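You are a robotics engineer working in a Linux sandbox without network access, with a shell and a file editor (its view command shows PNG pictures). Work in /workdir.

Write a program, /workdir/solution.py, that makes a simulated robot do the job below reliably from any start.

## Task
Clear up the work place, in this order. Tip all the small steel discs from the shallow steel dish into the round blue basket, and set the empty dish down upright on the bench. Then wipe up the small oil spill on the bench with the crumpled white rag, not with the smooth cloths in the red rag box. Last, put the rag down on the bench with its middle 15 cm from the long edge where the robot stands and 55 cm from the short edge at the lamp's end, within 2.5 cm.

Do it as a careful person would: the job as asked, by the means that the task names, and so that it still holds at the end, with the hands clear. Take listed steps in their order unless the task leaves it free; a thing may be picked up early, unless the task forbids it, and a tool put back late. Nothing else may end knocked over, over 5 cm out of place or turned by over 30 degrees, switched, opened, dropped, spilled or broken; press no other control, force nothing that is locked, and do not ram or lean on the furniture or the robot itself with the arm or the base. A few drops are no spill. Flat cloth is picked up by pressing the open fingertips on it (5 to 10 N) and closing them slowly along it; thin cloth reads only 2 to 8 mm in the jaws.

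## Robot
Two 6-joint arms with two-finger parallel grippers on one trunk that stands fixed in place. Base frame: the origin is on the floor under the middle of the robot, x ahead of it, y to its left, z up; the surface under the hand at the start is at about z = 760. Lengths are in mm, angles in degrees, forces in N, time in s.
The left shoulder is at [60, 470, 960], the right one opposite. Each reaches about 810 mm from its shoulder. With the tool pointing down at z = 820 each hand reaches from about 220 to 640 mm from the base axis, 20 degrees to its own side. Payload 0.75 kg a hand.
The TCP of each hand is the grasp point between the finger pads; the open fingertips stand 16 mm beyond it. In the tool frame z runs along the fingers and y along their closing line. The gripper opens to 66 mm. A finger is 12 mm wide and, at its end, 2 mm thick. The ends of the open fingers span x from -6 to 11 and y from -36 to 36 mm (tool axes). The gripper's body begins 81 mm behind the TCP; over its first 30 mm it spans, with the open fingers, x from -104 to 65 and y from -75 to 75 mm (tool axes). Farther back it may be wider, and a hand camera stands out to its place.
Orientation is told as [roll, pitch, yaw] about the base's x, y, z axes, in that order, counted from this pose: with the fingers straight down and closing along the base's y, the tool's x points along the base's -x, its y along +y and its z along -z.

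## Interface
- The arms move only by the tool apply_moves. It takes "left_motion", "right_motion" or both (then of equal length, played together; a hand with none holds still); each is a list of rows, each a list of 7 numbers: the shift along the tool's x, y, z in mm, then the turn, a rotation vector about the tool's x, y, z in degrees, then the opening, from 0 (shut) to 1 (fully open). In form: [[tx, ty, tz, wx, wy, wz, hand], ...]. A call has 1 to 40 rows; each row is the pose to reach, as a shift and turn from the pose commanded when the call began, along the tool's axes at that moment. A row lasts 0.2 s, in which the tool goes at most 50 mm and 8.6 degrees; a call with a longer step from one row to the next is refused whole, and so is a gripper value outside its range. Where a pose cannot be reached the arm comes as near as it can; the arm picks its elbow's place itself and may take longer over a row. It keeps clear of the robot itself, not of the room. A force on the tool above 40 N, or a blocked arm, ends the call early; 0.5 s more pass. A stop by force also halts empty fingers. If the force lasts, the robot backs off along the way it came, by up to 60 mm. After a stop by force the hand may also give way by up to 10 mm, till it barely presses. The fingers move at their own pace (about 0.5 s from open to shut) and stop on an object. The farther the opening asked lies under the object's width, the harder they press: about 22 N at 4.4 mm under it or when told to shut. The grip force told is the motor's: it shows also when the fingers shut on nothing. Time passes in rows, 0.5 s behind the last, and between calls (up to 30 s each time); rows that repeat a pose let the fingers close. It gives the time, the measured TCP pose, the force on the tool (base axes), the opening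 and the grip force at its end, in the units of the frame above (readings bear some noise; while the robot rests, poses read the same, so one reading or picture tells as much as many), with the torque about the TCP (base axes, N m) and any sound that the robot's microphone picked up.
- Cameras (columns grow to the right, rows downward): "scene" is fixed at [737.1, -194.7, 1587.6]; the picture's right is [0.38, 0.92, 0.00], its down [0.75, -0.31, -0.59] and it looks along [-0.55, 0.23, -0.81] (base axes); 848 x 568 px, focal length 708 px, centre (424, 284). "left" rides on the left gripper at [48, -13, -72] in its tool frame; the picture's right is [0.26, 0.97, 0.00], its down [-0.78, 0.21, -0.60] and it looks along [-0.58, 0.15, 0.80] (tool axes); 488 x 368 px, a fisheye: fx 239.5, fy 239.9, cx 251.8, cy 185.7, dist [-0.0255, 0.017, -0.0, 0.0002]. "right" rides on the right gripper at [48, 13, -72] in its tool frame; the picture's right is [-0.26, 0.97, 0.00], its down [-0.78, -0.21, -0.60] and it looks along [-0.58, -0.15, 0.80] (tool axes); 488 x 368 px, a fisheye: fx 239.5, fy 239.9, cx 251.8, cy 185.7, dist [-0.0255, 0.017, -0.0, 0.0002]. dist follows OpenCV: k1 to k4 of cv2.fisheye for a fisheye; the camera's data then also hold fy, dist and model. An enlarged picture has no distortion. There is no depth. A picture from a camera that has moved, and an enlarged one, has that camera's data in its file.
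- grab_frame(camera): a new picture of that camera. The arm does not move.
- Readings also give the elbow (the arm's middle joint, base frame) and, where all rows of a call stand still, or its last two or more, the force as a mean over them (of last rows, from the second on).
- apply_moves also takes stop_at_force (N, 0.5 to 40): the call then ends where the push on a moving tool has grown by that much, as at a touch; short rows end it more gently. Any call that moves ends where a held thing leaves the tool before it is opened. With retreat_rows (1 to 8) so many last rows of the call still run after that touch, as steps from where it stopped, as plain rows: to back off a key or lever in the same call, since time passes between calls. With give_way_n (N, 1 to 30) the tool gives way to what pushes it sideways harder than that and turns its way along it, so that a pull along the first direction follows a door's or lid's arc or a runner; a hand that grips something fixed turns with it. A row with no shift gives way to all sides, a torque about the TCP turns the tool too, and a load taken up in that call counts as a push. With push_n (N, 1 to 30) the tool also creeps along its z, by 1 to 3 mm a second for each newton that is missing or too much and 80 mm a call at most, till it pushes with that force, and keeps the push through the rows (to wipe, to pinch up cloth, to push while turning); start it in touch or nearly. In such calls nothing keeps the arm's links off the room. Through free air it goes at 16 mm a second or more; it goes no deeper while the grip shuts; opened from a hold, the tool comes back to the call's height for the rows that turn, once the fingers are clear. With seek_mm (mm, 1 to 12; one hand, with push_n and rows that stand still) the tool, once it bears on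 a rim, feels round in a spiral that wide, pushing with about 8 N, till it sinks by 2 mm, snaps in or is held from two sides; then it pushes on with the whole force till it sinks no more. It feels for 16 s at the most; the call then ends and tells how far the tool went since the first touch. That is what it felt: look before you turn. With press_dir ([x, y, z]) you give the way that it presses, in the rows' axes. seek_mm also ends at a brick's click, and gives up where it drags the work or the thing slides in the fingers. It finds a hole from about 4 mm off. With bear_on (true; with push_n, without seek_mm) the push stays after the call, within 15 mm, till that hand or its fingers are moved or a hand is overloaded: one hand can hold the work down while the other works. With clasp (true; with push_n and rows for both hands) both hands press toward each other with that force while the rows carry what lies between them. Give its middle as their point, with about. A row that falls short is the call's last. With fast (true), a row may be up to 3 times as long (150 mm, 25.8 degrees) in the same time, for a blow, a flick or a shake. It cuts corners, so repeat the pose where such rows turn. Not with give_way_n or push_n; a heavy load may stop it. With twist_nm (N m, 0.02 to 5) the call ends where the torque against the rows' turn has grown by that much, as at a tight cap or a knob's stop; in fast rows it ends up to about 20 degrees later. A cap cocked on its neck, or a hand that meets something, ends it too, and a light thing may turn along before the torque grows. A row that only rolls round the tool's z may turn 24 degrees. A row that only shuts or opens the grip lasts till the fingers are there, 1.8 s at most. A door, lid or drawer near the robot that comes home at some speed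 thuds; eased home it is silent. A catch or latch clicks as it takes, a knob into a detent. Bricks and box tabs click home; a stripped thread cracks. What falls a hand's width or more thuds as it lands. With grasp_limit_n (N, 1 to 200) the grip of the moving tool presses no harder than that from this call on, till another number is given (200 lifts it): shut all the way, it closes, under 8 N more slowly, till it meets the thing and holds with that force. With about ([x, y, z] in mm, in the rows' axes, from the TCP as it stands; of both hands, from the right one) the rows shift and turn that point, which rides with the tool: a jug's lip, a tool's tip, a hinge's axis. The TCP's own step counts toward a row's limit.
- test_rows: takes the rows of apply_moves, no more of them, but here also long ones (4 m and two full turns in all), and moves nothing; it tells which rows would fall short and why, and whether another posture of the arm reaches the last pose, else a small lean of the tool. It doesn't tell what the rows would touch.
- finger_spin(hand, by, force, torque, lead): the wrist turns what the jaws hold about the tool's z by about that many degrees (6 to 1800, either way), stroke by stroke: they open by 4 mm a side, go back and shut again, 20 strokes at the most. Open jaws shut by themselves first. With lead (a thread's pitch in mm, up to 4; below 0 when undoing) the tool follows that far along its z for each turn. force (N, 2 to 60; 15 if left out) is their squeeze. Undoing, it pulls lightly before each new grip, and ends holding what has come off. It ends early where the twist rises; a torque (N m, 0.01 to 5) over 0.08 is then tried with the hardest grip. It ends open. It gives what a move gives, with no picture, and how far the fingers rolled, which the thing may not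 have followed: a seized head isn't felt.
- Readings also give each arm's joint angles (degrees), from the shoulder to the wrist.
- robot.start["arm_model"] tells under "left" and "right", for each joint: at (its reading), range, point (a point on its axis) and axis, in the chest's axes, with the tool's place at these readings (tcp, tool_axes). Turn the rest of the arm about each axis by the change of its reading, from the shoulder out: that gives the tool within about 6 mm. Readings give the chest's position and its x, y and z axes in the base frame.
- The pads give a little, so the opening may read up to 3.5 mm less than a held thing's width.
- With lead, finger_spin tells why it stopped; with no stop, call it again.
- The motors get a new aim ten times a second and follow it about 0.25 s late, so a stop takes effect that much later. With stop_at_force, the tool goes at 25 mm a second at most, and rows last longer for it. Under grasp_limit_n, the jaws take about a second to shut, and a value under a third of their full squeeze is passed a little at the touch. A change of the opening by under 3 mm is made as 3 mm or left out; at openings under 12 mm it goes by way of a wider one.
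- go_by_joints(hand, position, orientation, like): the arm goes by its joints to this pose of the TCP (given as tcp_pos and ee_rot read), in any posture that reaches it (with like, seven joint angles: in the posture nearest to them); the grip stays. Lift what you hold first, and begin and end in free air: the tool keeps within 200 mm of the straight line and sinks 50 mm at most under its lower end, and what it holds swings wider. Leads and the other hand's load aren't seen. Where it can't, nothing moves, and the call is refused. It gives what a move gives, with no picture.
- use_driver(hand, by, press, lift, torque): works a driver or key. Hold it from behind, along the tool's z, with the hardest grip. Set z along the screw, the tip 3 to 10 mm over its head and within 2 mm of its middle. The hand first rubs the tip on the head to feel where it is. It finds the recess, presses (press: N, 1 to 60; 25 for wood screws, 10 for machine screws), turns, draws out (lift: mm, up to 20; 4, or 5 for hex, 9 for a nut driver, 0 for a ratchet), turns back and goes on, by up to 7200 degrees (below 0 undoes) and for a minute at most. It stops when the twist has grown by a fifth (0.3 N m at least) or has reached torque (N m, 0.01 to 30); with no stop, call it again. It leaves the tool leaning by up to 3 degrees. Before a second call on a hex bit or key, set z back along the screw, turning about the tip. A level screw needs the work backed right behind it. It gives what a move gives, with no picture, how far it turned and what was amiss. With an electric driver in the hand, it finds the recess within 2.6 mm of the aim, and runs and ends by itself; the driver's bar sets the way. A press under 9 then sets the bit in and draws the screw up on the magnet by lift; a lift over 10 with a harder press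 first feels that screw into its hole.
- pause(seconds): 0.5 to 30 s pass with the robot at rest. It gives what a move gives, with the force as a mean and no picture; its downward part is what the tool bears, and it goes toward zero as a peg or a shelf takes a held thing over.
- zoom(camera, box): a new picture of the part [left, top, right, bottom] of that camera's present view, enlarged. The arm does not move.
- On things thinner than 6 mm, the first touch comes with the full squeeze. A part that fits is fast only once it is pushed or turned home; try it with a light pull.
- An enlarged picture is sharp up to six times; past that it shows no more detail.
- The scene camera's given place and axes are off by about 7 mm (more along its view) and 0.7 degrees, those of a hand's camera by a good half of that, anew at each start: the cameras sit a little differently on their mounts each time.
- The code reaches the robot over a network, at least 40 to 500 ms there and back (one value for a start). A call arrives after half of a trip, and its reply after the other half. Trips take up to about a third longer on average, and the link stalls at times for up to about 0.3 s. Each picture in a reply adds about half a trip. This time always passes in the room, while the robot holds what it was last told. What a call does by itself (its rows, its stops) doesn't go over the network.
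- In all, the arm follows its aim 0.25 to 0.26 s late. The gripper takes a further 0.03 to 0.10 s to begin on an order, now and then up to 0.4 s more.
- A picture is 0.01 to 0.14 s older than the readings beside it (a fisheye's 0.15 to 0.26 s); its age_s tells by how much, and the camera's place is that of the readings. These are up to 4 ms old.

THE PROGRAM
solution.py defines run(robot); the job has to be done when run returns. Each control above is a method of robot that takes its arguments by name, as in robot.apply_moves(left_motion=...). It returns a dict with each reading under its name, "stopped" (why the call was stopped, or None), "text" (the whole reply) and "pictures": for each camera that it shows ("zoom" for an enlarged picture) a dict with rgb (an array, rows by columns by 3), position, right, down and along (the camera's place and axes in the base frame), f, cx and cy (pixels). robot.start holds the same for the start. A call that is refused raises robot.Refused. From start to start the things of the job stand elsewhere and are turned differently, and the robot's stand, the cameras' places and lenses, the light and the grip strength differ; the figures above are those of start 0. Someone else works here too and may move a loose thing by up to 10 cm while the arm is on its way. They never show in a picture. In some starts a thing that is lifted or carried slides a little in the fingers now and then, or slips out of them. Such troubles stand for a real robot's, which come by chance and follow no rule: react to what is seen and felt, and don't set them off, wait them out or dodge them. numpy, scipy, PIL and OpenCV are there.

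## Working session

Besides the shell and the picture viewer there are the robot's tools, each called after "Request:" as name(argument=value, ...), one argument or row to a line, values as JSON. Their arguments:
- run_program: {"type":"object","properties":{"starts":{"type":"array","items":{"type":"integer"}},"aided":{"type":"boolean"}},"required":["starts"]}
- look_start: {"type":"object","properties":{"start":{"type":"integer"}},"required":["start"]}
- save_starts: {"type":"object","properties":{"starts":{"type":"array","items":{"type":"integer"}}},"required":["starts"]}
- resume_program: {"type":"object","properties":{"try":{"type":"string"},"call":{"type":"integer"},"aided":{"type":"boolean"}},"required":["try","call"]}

Start 0 reads:
time_s: 0.0
left_tcp_pos: [314.7, 162.1, 1082.2]
left_ee_rot: [0.5, 0.5, -0.1]
left_contact_force: [0.0, 0.2, -0.3]
left_moment: [0.02, -0.01, -0.01]
left_width: 66.0
left_gripper_force: 0.0
left_joint angles: [50.3, 8.6, 0.0, 74.9, 0.1, 97.2, 50.2]
left_elbow: [125.9, 390.0, 1248.1]
right_tcp_pos: [276.5, -86.7, 1081.7]
right_ee_rot: [-0.6, 0.3, 0.1]
right_contact_force: [0.7, -0.3, 0.3]
right_moment: [-0.05, 0.0, -0.01]
right_width: 66.0
right_gripper_force: 0.0
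right_joint angles: [60.5, 17.6, 0.0, 62.1, 0.1, 100.9, 60.4]
right_elbow: [132.9, -341.9, 1228.0]
chest position: [0.2, 0.3, 960.0]
chest axes: [[1.0, -0.0002, 0.0], [0.0002, 1.0, 0.0], [0.0, 0.0, 1.0]]
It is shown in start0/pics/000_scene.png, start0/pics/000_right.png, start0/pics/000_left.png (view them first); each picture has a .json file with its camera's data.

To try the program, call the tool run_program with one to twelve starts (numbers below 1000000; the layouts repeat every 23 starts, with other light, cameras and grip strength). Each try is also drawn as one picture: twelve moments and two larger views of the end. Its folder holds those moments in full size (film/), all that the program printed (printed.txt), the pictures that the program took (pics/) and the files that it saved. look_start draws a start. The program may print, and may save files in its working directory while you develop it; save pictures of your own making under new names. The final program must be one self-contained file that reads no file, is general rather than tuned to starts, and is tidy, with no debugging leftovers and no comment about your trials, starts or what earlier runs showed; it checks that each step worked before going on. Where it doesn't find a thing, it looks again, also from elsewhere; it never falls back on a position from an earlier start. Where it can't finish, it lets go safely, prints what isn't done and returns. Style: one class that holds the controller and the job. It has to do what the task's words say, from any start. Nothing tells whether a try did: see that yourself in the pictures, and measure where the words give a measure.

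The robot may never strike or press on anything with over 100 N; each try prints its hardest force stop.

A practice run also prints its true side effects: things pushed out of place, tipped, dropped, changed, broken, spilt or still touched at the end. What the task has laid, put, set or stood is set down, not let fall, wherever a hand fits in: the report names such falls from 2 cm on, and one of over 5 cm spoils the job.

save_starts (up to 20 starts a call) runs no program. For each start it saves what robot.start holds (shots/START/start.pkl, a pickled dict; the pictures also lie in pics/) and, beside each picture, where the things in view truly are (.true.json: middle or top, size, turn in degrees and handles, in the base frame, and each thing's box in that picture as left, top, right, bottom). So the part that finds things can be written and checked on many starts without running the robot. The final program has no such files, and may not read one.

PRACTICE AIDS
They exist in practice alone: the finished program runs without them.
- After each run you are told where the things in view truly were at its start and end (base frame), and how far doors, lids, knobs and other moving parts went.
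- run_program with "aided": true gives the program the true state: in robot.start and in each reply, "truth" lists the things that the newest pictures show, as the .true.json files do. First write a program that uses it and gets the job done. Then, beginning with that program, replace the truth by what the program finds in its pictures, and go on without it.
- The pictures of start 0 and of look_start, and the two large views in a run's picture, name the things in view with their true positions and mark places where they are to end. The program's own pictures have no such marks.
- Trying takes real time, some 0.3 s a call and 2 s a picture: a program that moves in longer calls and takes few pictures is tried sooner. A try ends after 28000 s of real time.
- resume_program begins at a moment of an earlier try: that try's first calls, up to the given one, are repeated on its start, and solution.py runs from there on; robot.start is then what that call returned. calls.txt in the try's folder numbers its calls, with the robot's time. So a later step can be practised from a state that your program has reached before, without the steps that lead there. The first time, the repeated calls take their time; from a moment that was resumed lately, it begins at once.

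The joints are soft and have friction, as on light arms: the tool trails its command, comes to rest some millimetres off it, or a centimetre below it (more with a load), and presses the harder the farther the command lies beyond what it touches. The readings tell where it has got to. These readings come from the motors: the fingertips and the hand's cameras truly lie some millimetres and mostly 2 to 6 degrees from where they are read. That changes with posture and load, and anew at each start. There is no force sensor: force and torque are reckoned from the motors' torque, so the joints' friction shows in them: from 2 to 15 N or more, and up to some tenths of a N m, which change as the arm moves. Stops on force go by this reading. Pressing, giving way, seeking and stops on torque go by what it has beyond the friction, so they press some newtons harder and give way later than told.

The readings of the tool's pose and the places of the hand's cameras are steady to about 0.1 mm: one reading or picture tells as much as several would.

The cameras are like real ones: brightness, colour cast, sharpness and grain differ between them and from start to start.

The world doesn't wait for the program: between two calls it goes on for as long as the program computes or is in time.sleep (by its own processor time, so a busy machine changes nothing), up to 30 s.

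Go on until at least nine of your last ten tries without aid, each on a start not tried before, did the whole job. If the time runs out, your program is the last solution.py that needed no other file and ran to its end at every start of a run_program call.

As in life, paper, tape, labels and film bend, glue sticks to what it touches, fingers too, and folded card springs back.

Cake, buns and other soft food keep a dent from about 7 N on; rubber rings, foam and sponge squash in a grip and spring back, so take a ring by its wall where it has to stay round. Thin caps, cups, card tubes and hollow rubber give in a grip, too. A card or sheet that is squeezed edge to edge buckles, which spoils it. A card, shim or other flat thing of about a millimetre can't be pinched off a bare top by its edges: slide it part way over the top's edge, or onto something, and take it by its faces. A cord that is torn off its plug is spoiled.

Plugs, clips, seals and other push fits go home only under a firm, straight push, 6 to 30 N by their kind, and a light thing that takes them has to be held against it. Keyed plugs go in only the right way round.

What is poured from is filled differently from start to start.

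```bash
cd /workdir && ls -laR . | head -50 && cat start0/pics/*.json && nproc && free -g && python3 -V
```

```text
.:
total 16
drwxr-xr-x  4 agent agent 4096 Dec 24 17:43 .
drwxr-xr-x 22 root  root  4096 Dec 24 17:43 ..
drwxr-xr-x  2 agent agent 4096 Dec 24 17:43 pics
drwxr-xr-x  3 agent agent 4096 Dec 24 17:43 start0

./pics:
total 8
drwxr-xr-x 2 agent agent 4096 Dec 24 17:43 .
drwxr-xr-x 4 agent agent 4096 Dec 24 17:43 ..

./start0:
total 12
drwxr-xr-x 3 agent agent 4096 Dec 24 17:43 .
drwxr-xr-x 4 agent agent 4096 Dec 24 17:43 ..
drwxr-xr-x 2 agent agent 4096 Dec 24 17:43 pics

./start0/pics:
total 1244
drwxr-xr-x 2 agent agent   4096 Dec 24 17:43 .
drwxr-xr-x 3 agent agent   4096 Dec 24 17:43 ..
-rw-r--r-- 1 agent agent    269 Jan  1  1970 000_left.json
-rw-r--r-- 1 agent agent 275153 Jan  1  1970 000_left.png
-rw-r--r-- 1 agent agent    270 Jan  1  1970 000_right.json
-rw-r--r-- 1 agent agent 269217 Jan  1  1970 000_right.png
-rw-r--r-- 1 agent agent    195 Jan  1  1970 000_scene.json
-rw-r--r-- 1 agent agent 703103 Jan  1  1970 000_scene.png
{"position": [266.3, 148.8, 1154.0], "right": [-0.2543, 0.9671, 0.0097], "down": [0.7808, 0.1993, 0.5921], "along": [0.5707, 0.1581, -0.8058], "f": 239.5, "cx": 251.8, "cy": 185.7, "fy": 239.9, "dist": [-0.0255, 0.017, -0.0, 0.0002], "model": "fisheye", "age_s": 0.159}{"position": [229.5, -73.1, 1155.4], "right": [0.2544, 0.9671, -0.011], "down": [0.7795, -0.1983, 0.5942], "along": [0.5724, -0.1597, -0.8043], "f": 239.5, "cx": 251.8, "cy": 185.7, "fy": 239.9, "dist": [-0.0255, 0.017, -0.0, 0.0002], "model": "fisheye", "age_s": 0.164}{"position": [737.1, -194.7, 1587.6], "right": [0.3819, 0.9242, 0.0], "down": [0.7454, -0.308, -0.5912], "along": [-0.5464, 0.2257, -0.8066], "f": 707.9, "cx": 424.0, "cy": 284.0, "age_s": 0.025}2
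               total        used        free      shared  buff/cache   available
Mem:               3           0           3           0           0           3
Swap:              0           0           0
Python 3.13.15
```

View /workdir/start0/pics/000_scene.png

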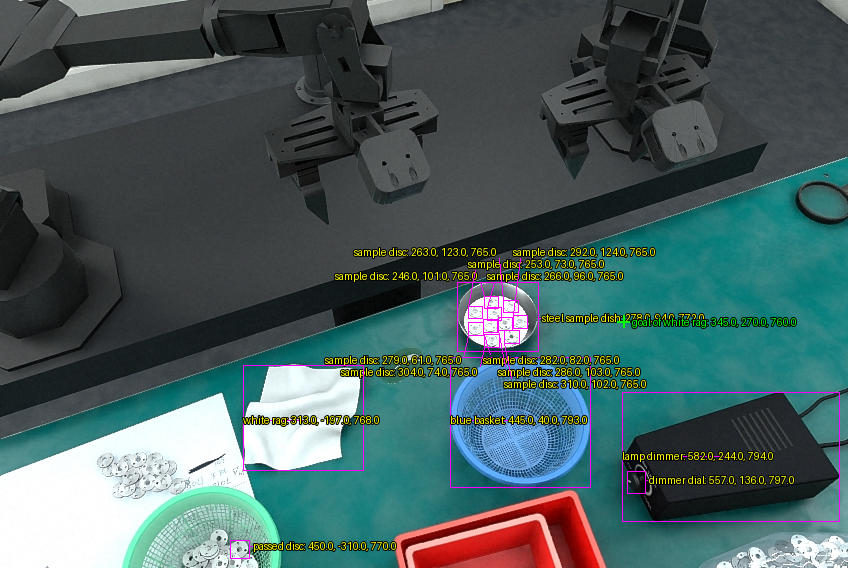

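View /workdir/start0/pics/000_right.png

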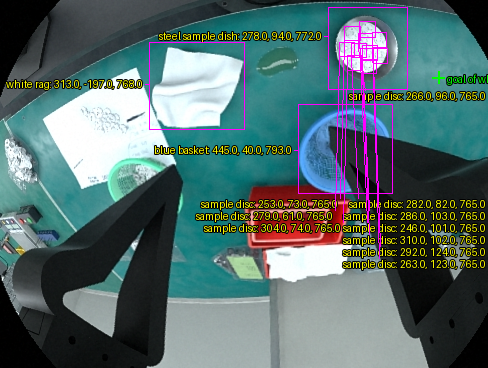

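View /workdir/start0/pics/000_left.png

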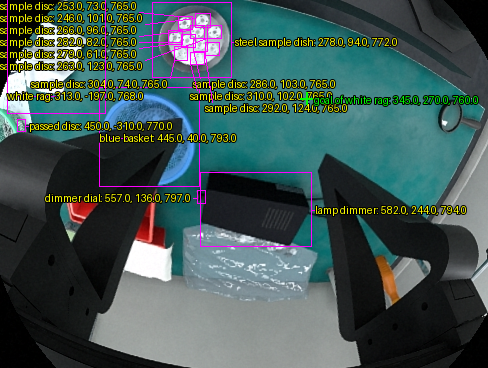

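Request:
save_starts(
  starts=[0,1,2,3,4,5,6,7,8,9,10,11,12,13,14,15,16,17,18,19],
)

```text
shots/0: start.pkl, pics/000_scene.true.json, pics/000_right.true.json, pics/000_left.true.json
shots/1: start.pkl, pics/000_scene.true.json, pics/000_right.true.json, pics/000_left.true.json
shots/2: start.pkl, pics/000_scene.true.json, pics/000_right.true.json, pics/000_left.true.json
shots/3: start.pkl, pics/000_scene.true.json, pics/000_right.true.json, pics/000_left.true.json
shots/4: start.pkl, pics/000_scene.true.json, pics/000_right.true.json, pics/000_left.true.json
shots/5: start.pkl, pics/000_scene.true.json, pics/000_right.true.json, pics/000_left.true.json
shots/6: start.pkl, pics/000_scene.true.json, pics/000_right.true.json, pics/000_left.true.json
shots/7: start.pkl, pics/000_scene.true.json, pics/000_right.true.json, pics/000_left.true.json
shots/8: start.pkl, pics/000_scene.true.json, pics/000_right.true.json, pics/000_left.true.json
shots/9: start.pkl, pics/000_scene.true.json, pics/000_right.true.json, pics/000_left.true.json
shots/10: start.pkl, pics/000_scene.true.json, pics/000_right.true.json, pics/000_left.true.json
shots/11: start.pkl, pics/000_scene.true.json, pics/000_right.true.json, pics/000_left.true.json
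shots/12: start.pkl, pics/000_scene.true.json, pics/000_right.true.json, pics/000_left.true.json
shots/13: start.pkl, pics/000_scene.true.json, pics/000_right.true.json, pics/000_left.true.json
shots/14: start.pkl, pics/000_scene.true.json, pics/000_right.true.json, pics/000_left.true.json
shots/15: start.pkl, pics/000_scene.true.json, pics/000_right.true.json, pics/000_left.true.json
shots/16: start.pkl, pics/000_scene.true.json, pics/000_right.true.json, pics/000_left.true.json
shots/17: start.pkl, pics/000_scene.true.json, pics/000_right.true.json, pics/000_left.true.json
shots/18: start.pkl, pics/000_scene.true.json, pics/000_right.true.json, pics/000_left.true.json
shots/19: start.pkl, pics/000_scene.true.json, pics/000_right.true.json, pics/000_left.true.json
```

Request:
look_start(
  start=1,
)

```text
time_s: 0.0
left_tcp_pos: [340.1, 244.1, 1082.6]
left_ee_rot: [0.4, 0.5, 0.0]
left_contact_force: [-0.7, 0.9, -0.3]
left_moment: [-0.04, 0.03, 0.03]
left_width: 66.1
left_gripper_force: 0.0
left_joint angles: [38.9, 0.6, 0.0, 85.0, 0.0, 95.0, 38.8]
left_elbow: [109.1, 431.1, 1259.0]
right_tcp_pos: [280.2, -75.1, 1112.7]
right_ee_rot: [-0.7, 0.4, 0.1]
right_contact_force: [0.2, -0.4, -0.4]
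right_moment: [0.01, -0.03, 0.01]
right_width: 66.1
right_gripper_force: 0.1
right_joint angles: [60.9, 23.0, 0.0, 47.7, 0.0, 110.2, 60.8]
right_elbow: [144.0, -320.0, 1213.2]
chest position: [-0.1, 0.0, 959.9]
chest axes: [[1.0, -0.0002, 0.0], [0.0002, 1.0, 0.0], [0.0, 0.0, 1.0]]
pictures: runs/002_start1/pics/000_scene.png, runs/002_start1/pics/000_right.png, runs/002_start1/pics/000_left.png
```

```bash
cd /workdir && ls -R shots/0 runs && cat shots/0/pics/000_scene.true.json && python3 -c "
import pickle
d=pickle.load(open('shots/0/start.pkl','rb'))
for k,v in d.items():
    if k=='pictures':
        for c,p in v.items(): print(c,{a:(b if a!='rgb' else b.shape) for a,b in p.items()})
    else: print(k,repr(v))
"; pip list 2>/dev/null
```

```text
runs:
002_start1

runs/002_start1:
pics

runs/002_start1/pics:
000_left.json
000_left.png
000_right.json
000_right.png
000_scene.json
000_scene.png

shots/0:
pics
start.pkl

shots/0/pics:
000_left.json
000_left.png
000_left.true.json
000_right.json
000_right.png
000_right.true.json
000_scene.json
000_scene.png
000_scene.true.json
{"time_s": 0.0, "things": [{"name": "steel sample dish", "centre": [278.0, 94.0, 772.0], "size": [110.0, 107.0, 23.0], "yaw": 168.0, "tilt": 0, "foot_top_z": [760.0, 783.0], "box": [457, 282, 538, 351]}, {"name": "blue basket", "centre": [445.0, 40.0, 793.0], "size": [166.0, 166.0, 66.0], "yaw": -90.0, "tilt": 0, "foot_top_z": [760.0, 826.0], "box": [450, 357, 590, 487]}, {"name": "sample disc", "centre": [266.0, 96.0, 765.0], "size": [20.0, 20.0, 2.0], "yaw": -95.0, "tilt": 0, "foot_top_z": [764.0, 766.0], "box": [487, 307, 501, 320]}, {"name": "sample disc", "centre": [282.0, 82.0, 765.0], "size": [20.0, 20.0, 2.0], "yaw": -95.0, "tilt": 0, "foot_top_z": [764.0, 766.0], "box": [483, 319, 497, 332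]}, {"name": "sample disc", "centre": [286.0, 103.0, 765.0], "size": [20.0, 20.0, 2.0], "yaw": -130.0, "tilt": 0, "foot_top_z": [764.0, 766.0], "box": [498, 317, 512, 330]}, {"name": "sample disc", "centre": [246.0, 101.0, 765.0], "size": [20.0, 20.0, 2.0], "yaw": -157.0, "tilt": 0, "foot_top_z": [764.0, 766.0], "box": [484, 296, 498, 308]}, {"name": "sample disc", "centre": [253.0, 73.0, 765.0], "size": [20.0, 20.0, 2.0], "yaw": 175.0, "tilt": 0, "foot_top_z": [764.0, 766.0], "box": [468, 306, 482, 318]}, {"name": "sample disc", "centre": [279.0, 61.0, 765.0], "size": [20.0, 20.0, 2.0], "yaw": -146.0, "tilt": 0, "foot_top_z": [764.0, 766.0], "box": [468, 322, 483, 335]}, {"name": "sample disc", "centre": [304.0, 74.0, 765.0], "size": [20.0, 20.0, 2.0], "yaw": -143.0, "tilt": 0, "foot_top_z": [764.0, 766.0], "box": [484, 334, 499, 347]}, {"name": "sample disc", "centre": [310.0, 102.0, 765.0], "size": [20.0, 20.0, 2.0], "yaw": 174.0, "tilt": 0, "foot_top_z": [764.0, 766.0], "box": [504, 330, 519, 343]}, {"name": "sample disc", "centre": [292.0, 124.0, 765.0], "size": [20.0, 20.0, 2.0], "yaw": 174.0, "tilt": 0, "foot_top_z": [764.0, 766.0], "box": [513, 315, 527, 328]}, {"name": "sample disc", "centre": [263.0, 123.0, 765.0], "size": [20.0, 20.0, 2.0], "yaw": -72.0, "tilt": 0, "foot_top_z": [764.0, 766.0], "box": [503, 300, 518, 312]}, {"name": "white rag", "centre": [313.0, -197.0, 768.0], "corners": [[387.0, -169.0, 764.0], [282.0, -105.0, 760.0], [227.0, -219.0, 760.0], [348.0, -282.0, 760.0]], "top_z": 787.0, "own_corners": [[227.0, -219.0, 760.0], [348.0, -282.0, 760.0], [387.0, -169.0, 764.0], [282.0, -105.0, 760.0]], "lies_open": 0.76, "box": [243, 365, 363, 470]}, {"name": "dimmer dial", "centre": [557.0, 136.0, 797.0], "handles": [[557.0, 134.0, 797.0]], "moves":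 "turns", "axis": [0.08, 1.0, 0.0], "pivot": [558.0, 145.0, 797.0], "now": 0.0, "shut_open": [0.0, 270.0], "box": [627, 471, 645, 493]}, {"name": "lamp dimmer", "centre": [582.0, 244.0, 794.0], "size": [114.0, 200.0, 68.0], "yaw": -5.0, "tilt": 0, "foot_top_z": [760.0, 828.0], "box": [622, 392, 839, 521]}, {"name": "passed disc", "centre": [450.0, -310.0, 770.0], "size": [20.0, 20.0, 2.0], "yaw": -61.0, "tilt": 4, "foot_top_z": [768.0, 771.0], "box": [230, 540, 249, 558]}]}stopped None
text 'time_s: 0.0\nleft_tcp_pos: [314.7, 162.1, 1082.2]\nleft_ee_rot: [0.5, 0.5, -0.1]\nleft_contact_force: [0.0, 0.2, -0.3]\nleft_moment: [0.02, -0.01, -0.01]\nleft_width: 66.0\nleft_gripper_force: 0.0\nleft_joint angles: [50.3, 8.6, 0.0, 74.9, 0.1, 97.2, 50.2]\nleft_elbow: [125.9, 390.0, 1248.1]\nright_tcp_pos: [276.5, -86.7, 1081.7]\nright_ee_rot: [-0.6, 0.3, 0.1]\nright_contact_force: [0.7, -0.3, 0.3]\nright_moment: [-0.05, 0.0, -0.01]\nright_width: 66.0\nright_gripper_force: 0.0\nright_joint angles: [60.5, 17.6, 0.0, 62.1, 0.1, 100.9, 60.4]\nright_elbow: [132.9, -341.9, 1228.0]\nchest position: [0.2, 0.3, 960.0]\nchest axes: [[1.0, -0.0002, 0.0], [0.0002, 1.0, 0.0], [0.0, 0.0, 1.0]]'
time_s 0.0
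left_tcp_pos [314.7, 162.1, 1082.2]
left_ee_rot [0.5, 0.5, -0.1]
left_contact_force [0.0, 0.2, -0.3]
left_moment [0.02, -0.01, -0.01]
left_width 66.0
left_gripper_force 0.0
left_joint angles [50.3, 8.6, 0.0, 74.9, 0.1, 97.2, 50.2]
left_elbow [125.9, 390.0, 1248.1]
right_tcp_pos [276.5, -86.7, 1081.7]
right_ee_rot [-0.6, 0.3, 0.1]
right_contact_force [0.7, -0.3, 0.3]
right_moment [-0.05, 0.0, -0.01]
right_width 66.0
right_gripper_force 0.0
right_joint angles [60.5, 17.6, 0.0, 62.1, 0.1, 100.9, 60.4]
right_elbow [132.9, -341.9, 1228.0]
chest position [0.2, 0.3, 960.0]
chest axes [[1.0, -0.0002, 0.0], [0.0002, 1.0, 0.0], [0.0, 0.0, 1.0]]
scene {'position': array([ 737.1, -194.7, 1587.6]), 'right': array([0.3819, 0.9242, 0.    ]), 'down': array([ 0.7454, -0.308 , -0.5912]), 'along': array([-0.5464,  0.2257, -0.8066]), 'f': 707.9, 'cx': 424.0, 'cy': 284.0, 'age_s': 0.025, 'rgb': (568, 848, 3)}
right {'position': array([ 229.5,  -73.1, 1155.4]), 'right': array([ 0.2544,  0.9671, -0.011 ]), 'down': array([ 0.7795, -0.1983,  0.5942]), 'along': array([ 0.5724, -0.1597, -0.8043]), 'f': 239.5, 'cx': 251.8, 'cy': 185.7, 'fy': 239.9, 'dist': array([-0.0255,  0.017 , -0.    ,  0.0002]), 'model': 'fisheye', 'age_s': 0.164, 'rgb': (368, 488, 3)}
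left {'position': array([ 266.3,  148.8, 1154. ]), 'right': array([-0.2543,  0.9671,  0.0097]), 'down': array([0.7808, 0.1993, 0.5921]), 'along': array([ 0.5707,  0.1581, -0.8058]), 'f': 239.5, 'cx': 251.8, 'cy': 185.7, 'fy': 239.9, 'dist': array([-0.0255,  0.017 , -0.    ,  0.0002]), 'model': 'fisheye', 'age_s': 0.159, 'rgb': (368, 488, 3)}
arm_model {'left': {'at': [50.34, 8.6, 0.0, 74.85, 0.11, 97.24, 50.24], 'range': [[-175.0, 175.0], [-104.0, 70.0], [0.0, 0.0], [2.0, 178.0], [-175.0, 175.0], [-105.0, 126.0], [-175.0, 175.0]], 'point': [[60.0, 470.0, -48.0], [60.0, 470.0, 0.0], [60.0, 470.0, 0.0], [126.2, 390.1, 287.7], [253.0, 237.2, 310.6], [316.4, 160.7, 322.0], [315.4, 161.5, 217.2]], 'axis': [[0.0, 0.0, -1.0], [0.7699, 0.6382, 0.0], [0.0, 0.0, 0.0], [0.7699, 0.6382, 0.0], [-0.634, 0.7649, -0.1141], [0.77, 0.638, -0.0019], [0.0091, -0.0081, 0.9999]], 'slides': [False, False, False, False, False, False, False], 'tcp': [314.7, 162.3, 122.2], 'tool_axes': [[-1.0, 0.0012, 0.0083], [0.0013, 1.0, 0.008], [-0.0083, 0.008, -0.9999]]}, 'right': {'at': [60.5, 17.59, 0.0, 62.15, 0.07, 100.95, 60.35], 'range': [[-175.0, 175.0], [-104.0, 70.0], [0.0, 0.0], [2.0, 178.0], [-175.0, 175.0], [-105.0, 126.0], [-175.0, 175.0]], 'point': [[60.0, -470.0, -48.1], [60.0, -470.0, 0.0], [60.0, -470.0, 0.0], [132.6, -341.7, 268.0], [229.5, -170.4, 303.6], [277.9, -84.7, 321.4], [277.2, -85.8, 216.7]], 'axis': [[0.0, 0.0, 1.0], [-0.8704, 0.4924, 0.0], [0.0, 0.0, 0.0], [-0.8704, 0.4924, 0.0], [0.4845, 0.8565, 0.1782], [-0.8705, 0.4922, 0.0011], [-0.0069, -0.0098, -0.9999]], 'slides': [False, False, False, False, False, False, False], 'tcp': [276.7, -86.7, 121.7], 'tool_axes': [[-1.0, -0.002, 0.0061], [-0.002, 1.0, -0.0098], [-0.0061, -0.0098, -0.9999]]}}
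```

View /workdir/runs/002_start1/pics/000_scene.png

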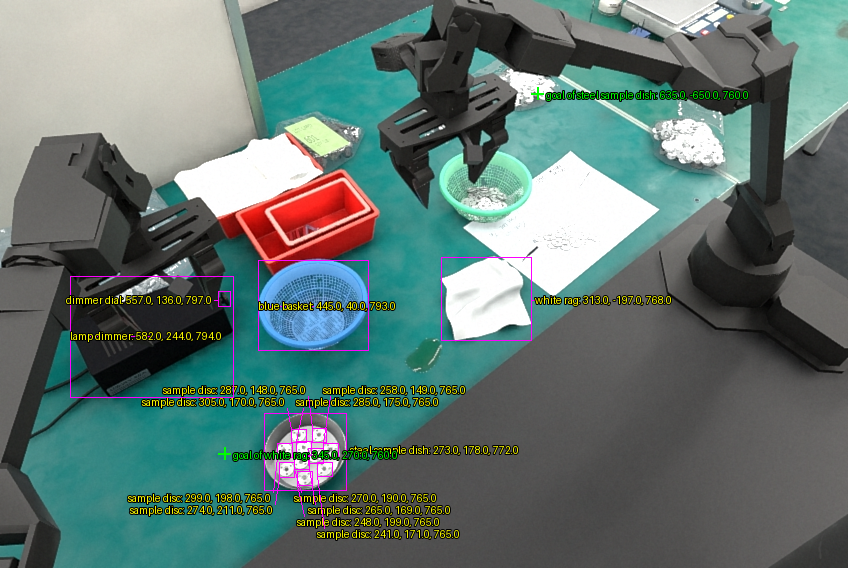

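Request:
save_starts(
  starts=[20,21,22,23,24,25,26,27,28,29,30,31,32,33,34,35,36,37,38,39],
)

```text
shots/20: start.pkl, pics/000_scene.true.json, pics/000_right.true.json, pics/000_left.true.json
shots/21: start.pkl, pics/000_scene.true.json, pics/000_right.true.json, pics/000_left.true.json
shots/22: start.pkl, pics/000_scene.true.json, pics/000_right.true.json, pics/000_left.true.json
shots/23: start.pkl, pics/000_scene.true.json, pics/000_right.true.json, pics/000_left.true.json
shots/24: start.pkl, pics/000_scene.true.json, pics/000_right.true.json, pics/000_left.true.json
shots/25: start.pkl, pics/000_scene.true.json, pics/000_right.true.json, pics/000_left.true.json
shots/26: start.pkl, pics/000_scene.true.json, pics/000_right.true.json, pics/000_left.true.json
shots/27: start.pkl, pics/000_scene.true.json, pics/000_right.true.json, pics/000_left.true.json
shots/28: start.pkl, pics/000_scene.true.json, pics/000_right.true.json, pics/000_left.true.json
shots/29: start.pkl, pics/000_scene.true.json, pics/000_right.true.json, pics/000_left.true.json
shots/30: start.pkl, pics/000_scene.true.json, pics/000_right.true.json, pics/000_left.true.json
shots/31: start.pkl, pics/000_scene.true.json, pics/000_right.true.json, pics/000_left.true.json
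shots/32: start.pkl, pics/000_scene.true.json, pics/000_right.true.json, pics/000_left.true.json
shots/33: start.pkl, pics/000_scene.true.json, pics/000_right.true.json, pics/000_left.true.json
shots/34: start.pkl, pics/000_scene.true.json, pics/000_right.true.json, pics/000_left.true.json
shots/35: start.pkl, pics/000_scene.true.json, pics/000_right.true.json, pics/000_left.true.json
shots/36: start.pkl, pics/000_scene.true.json, pics/000_right.true.json, pics/000_left.true.json
shots/37: start.pkl, pics/000_scene.true.json, pics/000_right.true.json, pics/000_left.true.json
shots/38: start.pkl, pics/000_scene.true.json, pics/000_right.true.json, pics/000_left.true.json
shots/39: start.pkl, pics/000_scene.true.json, pics/000_right.true.json, pics/000_left.true.json
```

```bash
mkdir -p /workdir/dev && cd /workdir && cat > dev/summ.py <<'E'
import json,pickle,numpy as np
for s in range(40):
    d=pickle.load(open(f'shots/{s}/start.pkl','rb'))
    T={}
    nd=0
    for c in ['scene','left','right']:
        t=json.load(open(f'shots/{s}/pics/000_{c}.true.json'))['things']
        nd=max(nd,sum(x['name']=='sample disc' for x in t))
        for x in t: T.setdefault(x['name'],x)
    g=lambda n: (T[n]['centre'], T[n].get('yaw')) if n in T else None
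    print(s,'dish',g('steel sample dish'),'bask',g('blue basket'),'rag',g('white rag'),'dim',g('lamp dimmer'),nd,'cam',d['pictures']['scene']['position'],round(d['pictures']['scene']['f']), [k for k in T if k not in('steel sample dish','blue basket','white rag','lamp dimmer','sample disc','dimmer dial','passed disc')])
E
python3 dev/summ.py; python3 - <<'E'
import cv2,numpy as np
for k in range(0,24,6):
    ims=[cv2.imread(f'/workdir/shots/{s}/pics/000_scene.png') for s in range(k,k+6)]
    for i,im in enumerate(ims): cv2.putText(im,str(k+i),(10,30),0,1,(0,255,255),2)
    cv2.imwrite(f'/workdir/dev/m{k}.png',np.vstack([np.hstack(ims[i:i+2]) for i in (0,2,4)]))
E
```

```text
0 dish ([278.0, 94.0, 772.0], 168.0) bask ([445.0, 40.0, 793.0], -90.0) rag ([313.0, -197.0, 768.0], None) dim ([582.0, 244.0, 794.0], -5.0) 10 cam [ 737.1 -194.7 1587.6] 708 []
1 dish ([273.0, 178.0, 772.0], -14.0) bask ([445.0, 40.0, 793.0], -90.0) rag ([313.0, -197.0, 768.0], None) dim ([582.0, 244.0, 794.0], -5.0) 10 cam [-114.2  300.1 1603. ] 653 ['green bench top']
2 dish ([268.0, 134.0, 772.0], 108.0) bask ([445.0, 40.0, 793.0], -90.0) rag ([313.0, -197.0, 768.0], None) dim None 10 cam [ 683.9  511.7 1426. ] 684 ['green bench top']
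3 dish ([261.0, 132.0, 772.0], 130.0) bask ([445.0, 40.0, 793.0], -90.0) rag ([313.0, -197.0, 768.0], None) dim ([582.0, 244.0, 794.0], -4.0) 10 cam [ 811.  -104.9 1547.2] 717 ['small red box']
4 dish ([308.0, 223.0, 772.0], 52.0) bask ([445.0, 40.0, 793.0], -90.0) rag ([313.0, -197.0, 768.0], None) dim None 10 cam [ 805.4  440.2 1462.2] 743 ['green bench top', 'small red box']
5 dish ([319.0, 213.0, 772.0], 59.0) bask ([445.0, 40.0, 793.0], -90.0) rag ([313.0, -197.0, 768.0], None) dim ([582.0, 244.0, 794.0], -5.0) 10 cam [1304.3  136.6 1563.4] 780 ['small red box']
6 dish ([364.0, 205.0, 772.0], -81.0) bask ([445.0, 40.0, 793.0], -90.0) rag ([313.0, -197.0, 768.0], None) dim ([582.0, 244.0, 794.0], -4.0) 10 cam [ 885.9    2.5 1541.3] 780 ['green bench top']
7 dish ([265.0, 200.0, 772.0], 116.0) bask ([445.0, 40.0, 793.0], -90.0) rag ([313.0, -197.0, 768.0], None) dim None 10 cam [ 586.6 -607.5 1440.4] 734 ['small red box']
8 dish ([286.0, 165.0, 772.0], 83.0) bask ([445.0, 40.0, 793.0], -90.0) rag ([313.0, -197.0, 768.0], None) dim None 10 cam [ 905.   134.1 1467.7] 706 ['small red box']
9 dish ([374.0, 263.0, 772.0], -146.0) bask ([495.0, 90.0, 793.0], -90.0) rag ([363.0, -147.0, 768.0], None) dim None 10 cam [ 763.4  808.2 1770.4] 780 ['green bench top', 'steel disc']
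10 dish ([304.0, 212.0, 772.0], -176.0) bask ([445.0, 40.0, 793.0], -90.0) rag ([313.0, -197.0, 768.0], None) dim None 10 cam [ 843.3  154.  1558. ] 738 ['green bench top']
11 dish ([275.0, 154.0, 772.0], -166.0) bask ([445.0, 40.0, 793.0], -90.0) rag ([313.0, -197.0, 768.0], None) dim ([582.0, 244.0, 794.0], -4.0) 10 cam [ 705.3  367.4 1544.4] 739 ['green bench top']
12 dish ([388.0, 129.0, 772.0], 178.0) bask ([545.0, 40.0, 793.0], -90.0) rag ([413.0, -197.0, 768.0], None) dim None 10 cam [1047.7 -143.  1376.8] 683 ['green bench top']
13 dish ([260.0, 78.0, 772.0], 102.0) bask ([445.0, 40.0, 793.0], -90.0) rag ([313.0, -197.0, 768.0], None) dim ([582.0, 244.0, 794.0], -5.0) 10 cam [ 653.6 -311.  1575.7] 721 []
14 dish ([338.0, 279.0, 772.0], -119.0) bask ([445.0, 90.0, 793.0], -90.0) rag ([313.0, -147.0, 768.0], None) dim None 10 cam [ 632.4 -329.9 1654.1] 780 ['small red box', 'green basket']
15 dish ([421.0, 211.0, 772.0], -91.0) bask ([495.0, 40.0, 793.0], -90.0) rag ([363.0, -197.0, 768.0], None) dim None 10 cam [ 492.8  665.6 1409.3] 626 ['green bench top', 'steel disc']
16 dish ([271.0, 137.0, 772.0], 175.0) bask ([445.0, 40.0, 793.0], -90.0) rag ([313.0, -197.0, 768.0], None) dim None 10 cam [ 752.4 -299.6 1537.8] 780 ['small red box']
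17 dish ([273.0, 157.0, 772.0], -131.0) bask ([445.0, 40.0, 793.0], -90.0) rag ([313.0, -197.0, 768.0], None) dim ([582.0, 244.0, 794.0], -5.0) 10 cam [ 628.7 -425.2 1556.3] 780 ['small red box']
18 dish ([429.0, 225.0, 772.0], -105.0) bask ([545.0, 40.0, 793.0], -90.0) rag ([413.0, -197.0, 768.0], None) dim None 10 cam [ 918.  -234.4 1563. ] 780 ['green bench top']
19 dish ([297.0, 133.0, 772.0], -2.0) bask ([495.0, 90.0, 793.0], -90.0) rag ([363.0, -147.0, 768.0], None) dim None 10 cam [ 857.1  126.8 1547. ] 687 ['steel disc']
20 dish ([249.0, 193.0, 772.0], 162.0) bask ([445.0, 90.0, 793.0], -90.0) rag ([313.0, -147.0, 768.0], None) dim ([582.0, 294.0, 794.0], -5.0) 10 cam [ 834.7  -52.2 1542.1] 738 ['green bench top']
21 dish ([340.0, 271.0, 772.0], 62.0) bask ([445.0, 90.0, 793.0], -90.0) rag ([313.0, -147.0, 768.0], None) dim None 10 cam [-342.9  317.1 1402.9] 686 ['green bench top', 'small red box', 'large red box']
22 dish ([336.0, 215.0, 772.0], 100.0) bask ([445.0, 40.0, 793.0], -90.0) rag ([313.0, -197.0, 768.0], None) dim ([582.0, 244.0, 794.0], -5.0) 10 cam [1001.4  -99.6 1384.1] 734 ['green bench top']
23 dish ([278.0, 94.0, 772.0], 168.0) bask ([445.0, 40.0, 793.0], -90.0) rag ([313.0, -197.0, 768.0], None) dim ([582.0, 244.0, 794.0], -5.0) 10 cam [ 879.8   48.1 1487.7] 679 []
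24 dish ([273.0, 178.0, 772.0], -14.0) bask ([445.0, 40.0, 793.0], -90.0) rag ([313.0, -197.0, 768.0], None) dim None 10 cam [ 703.3 -267.5 1607.1] 771 ['small red box', 'large red box']
25 dish ([268.0, 134.0, 772.0], 108.0) bask ([445.0, 40.0, 793.0], -90.0) rag ([313.0, -197.0, 768.0], None) dim None 10 cam [ 516.7 -562.2 1475.2] 714 ['green bench top', 'small red box']
26 dish ([261.0, 132.0, 772.0], 130.0) bask ([445.0, 40.0, 793.0], -90.0) rag ([313.0, -197.0, 768.0], None) dim None 10 cam [ 690.  -293.2 1581.3] 780 ['small red box', 'green basket']
27 dish ([308.0, 223.0, 772.0], 52.0) bask ([445.0, 40.0, 793.0], -90.0) rag ([313.0, -197.0, 768.0], None) dim ([582.0, 244.0, 794.0], -5.0) 10 cam [-330.   323.3 1394.5] 643 ['green bench top']
28 dish ([319.0, 213.0, 772.0], 59.0) bask ([445.0, 40.0, 793.0], -90.0) rag ([313.0, -197.0, 768.0], None) dim ([582.0, 244.0, 794.0], -5.0) 10 cam [ 866.6  306.2 1488.7] 776 []
29 dish ([364.0, 205.0, 772.0], -81.0) bask ([445.0, 40.0, 793.0], -90.0) rag ([313.0, -197.0, 768.0], None) dim ([582.0, 244.0, 794.0], -5.0) 10 cam [ 769.2  341.1 1544.2] 714 ['small red box']
30 dish ([265.0, 200.0, 772.0], 116.0) bask ([445.0, 40.0, 793.0], -90.0) rag ([313.0, -197.0, 768.0], None) dim ([582.0, 244.0, 794.0], -5.0) 10 cam [ 881.4   10.6 1532.8] 778 ['small red box']
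31 dish ([286.0, 165.0, 772.0], 83.0) bask ([445.0, 40.0, 793.0], -90.0) rag ([313.0, -197.0, 768.0], None) dim ([582.0, 244.0, 794.0], -4.0) 10 cam [ 674.7 -522.6 1444.1] 765 ['small red box']
32 dish ([374.0, 263.0, 772.0], -146.0) bask ([495.0, 90.0, 793.0], -90.0) rag ([363.0, -147.0, 768.0], None) dim None 10 cam [ 956.3   62.1 1543.8] 747 ['green bench top', 'steel disc']
33 dish ([304.0, 212.0, 772.0], -176.0) bask ([445.0, 40.0, 793.0], -90.0) rag ([313.0, -197.0, 768.0], None) dim ([582.0, 244.0, 794.0], -4.0) 10 cam [ 613.9  571.6 1444.8] 673 ['green bench top']
34 dish ([275.0, 154.0, 772.0], -166.0) bask ([445.0, 40.0, 793.0], -90.0) rag ([313.0, -197.0, 768.0], None) dim None 10 cam [ 656.4 -565.1 1390.3] 710 []
35 dish ([388.0, 129.0, 772.0], 178.0) bask ([545.0, 40.0, 793.0], -90.0) rag ([413.0, -197.0, 768.0], None) dim None 10 cam [ 699.7 -584.9 1385.4] 680 ['green bench top']
36 dish ([260.0, 78.0, 772.0], 102.0) bask ([445.0, 40.0, 793.0], -90.0) rag ([313.0, -197.0, 768.0], None) dim None 10 cam [ 832.4 -356.4 1363.5] 677 []
37 dish ([338.0, 279.0, 772.0], -119.0) bask ([445.0, 90.0, 793.0], -90.0) rag ([313.0, -147.0, 768.0], None) dim ([582.0, 294.0, 794.0], -5.0) 10 cam [-265.4  440.9 1429.8] 654 ['green bench top']
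38 dish ([421.0, 211.0, 772.0], -91.0) bask ([495.0, 40.0, 793.0], -90.0) rag ([363.0, -197.0, 768.0], None) dim ([632.0, 244.0, 794.0], -5.0) 10 cam [ 991.2  631.2 1707.1] 780 ['green bench top']
39 dish ([271.0, 137.0, 772.0], 175.0) bask ([445.0, 40.0, 793.0], -90.0) rag ([313.0, -197.0, 768.0], None) dim ([582.0, 244.0, 794.0], -5.0) 10 cam [ 893.7 -263.7 1396.2] 692 ['green bench top']
```

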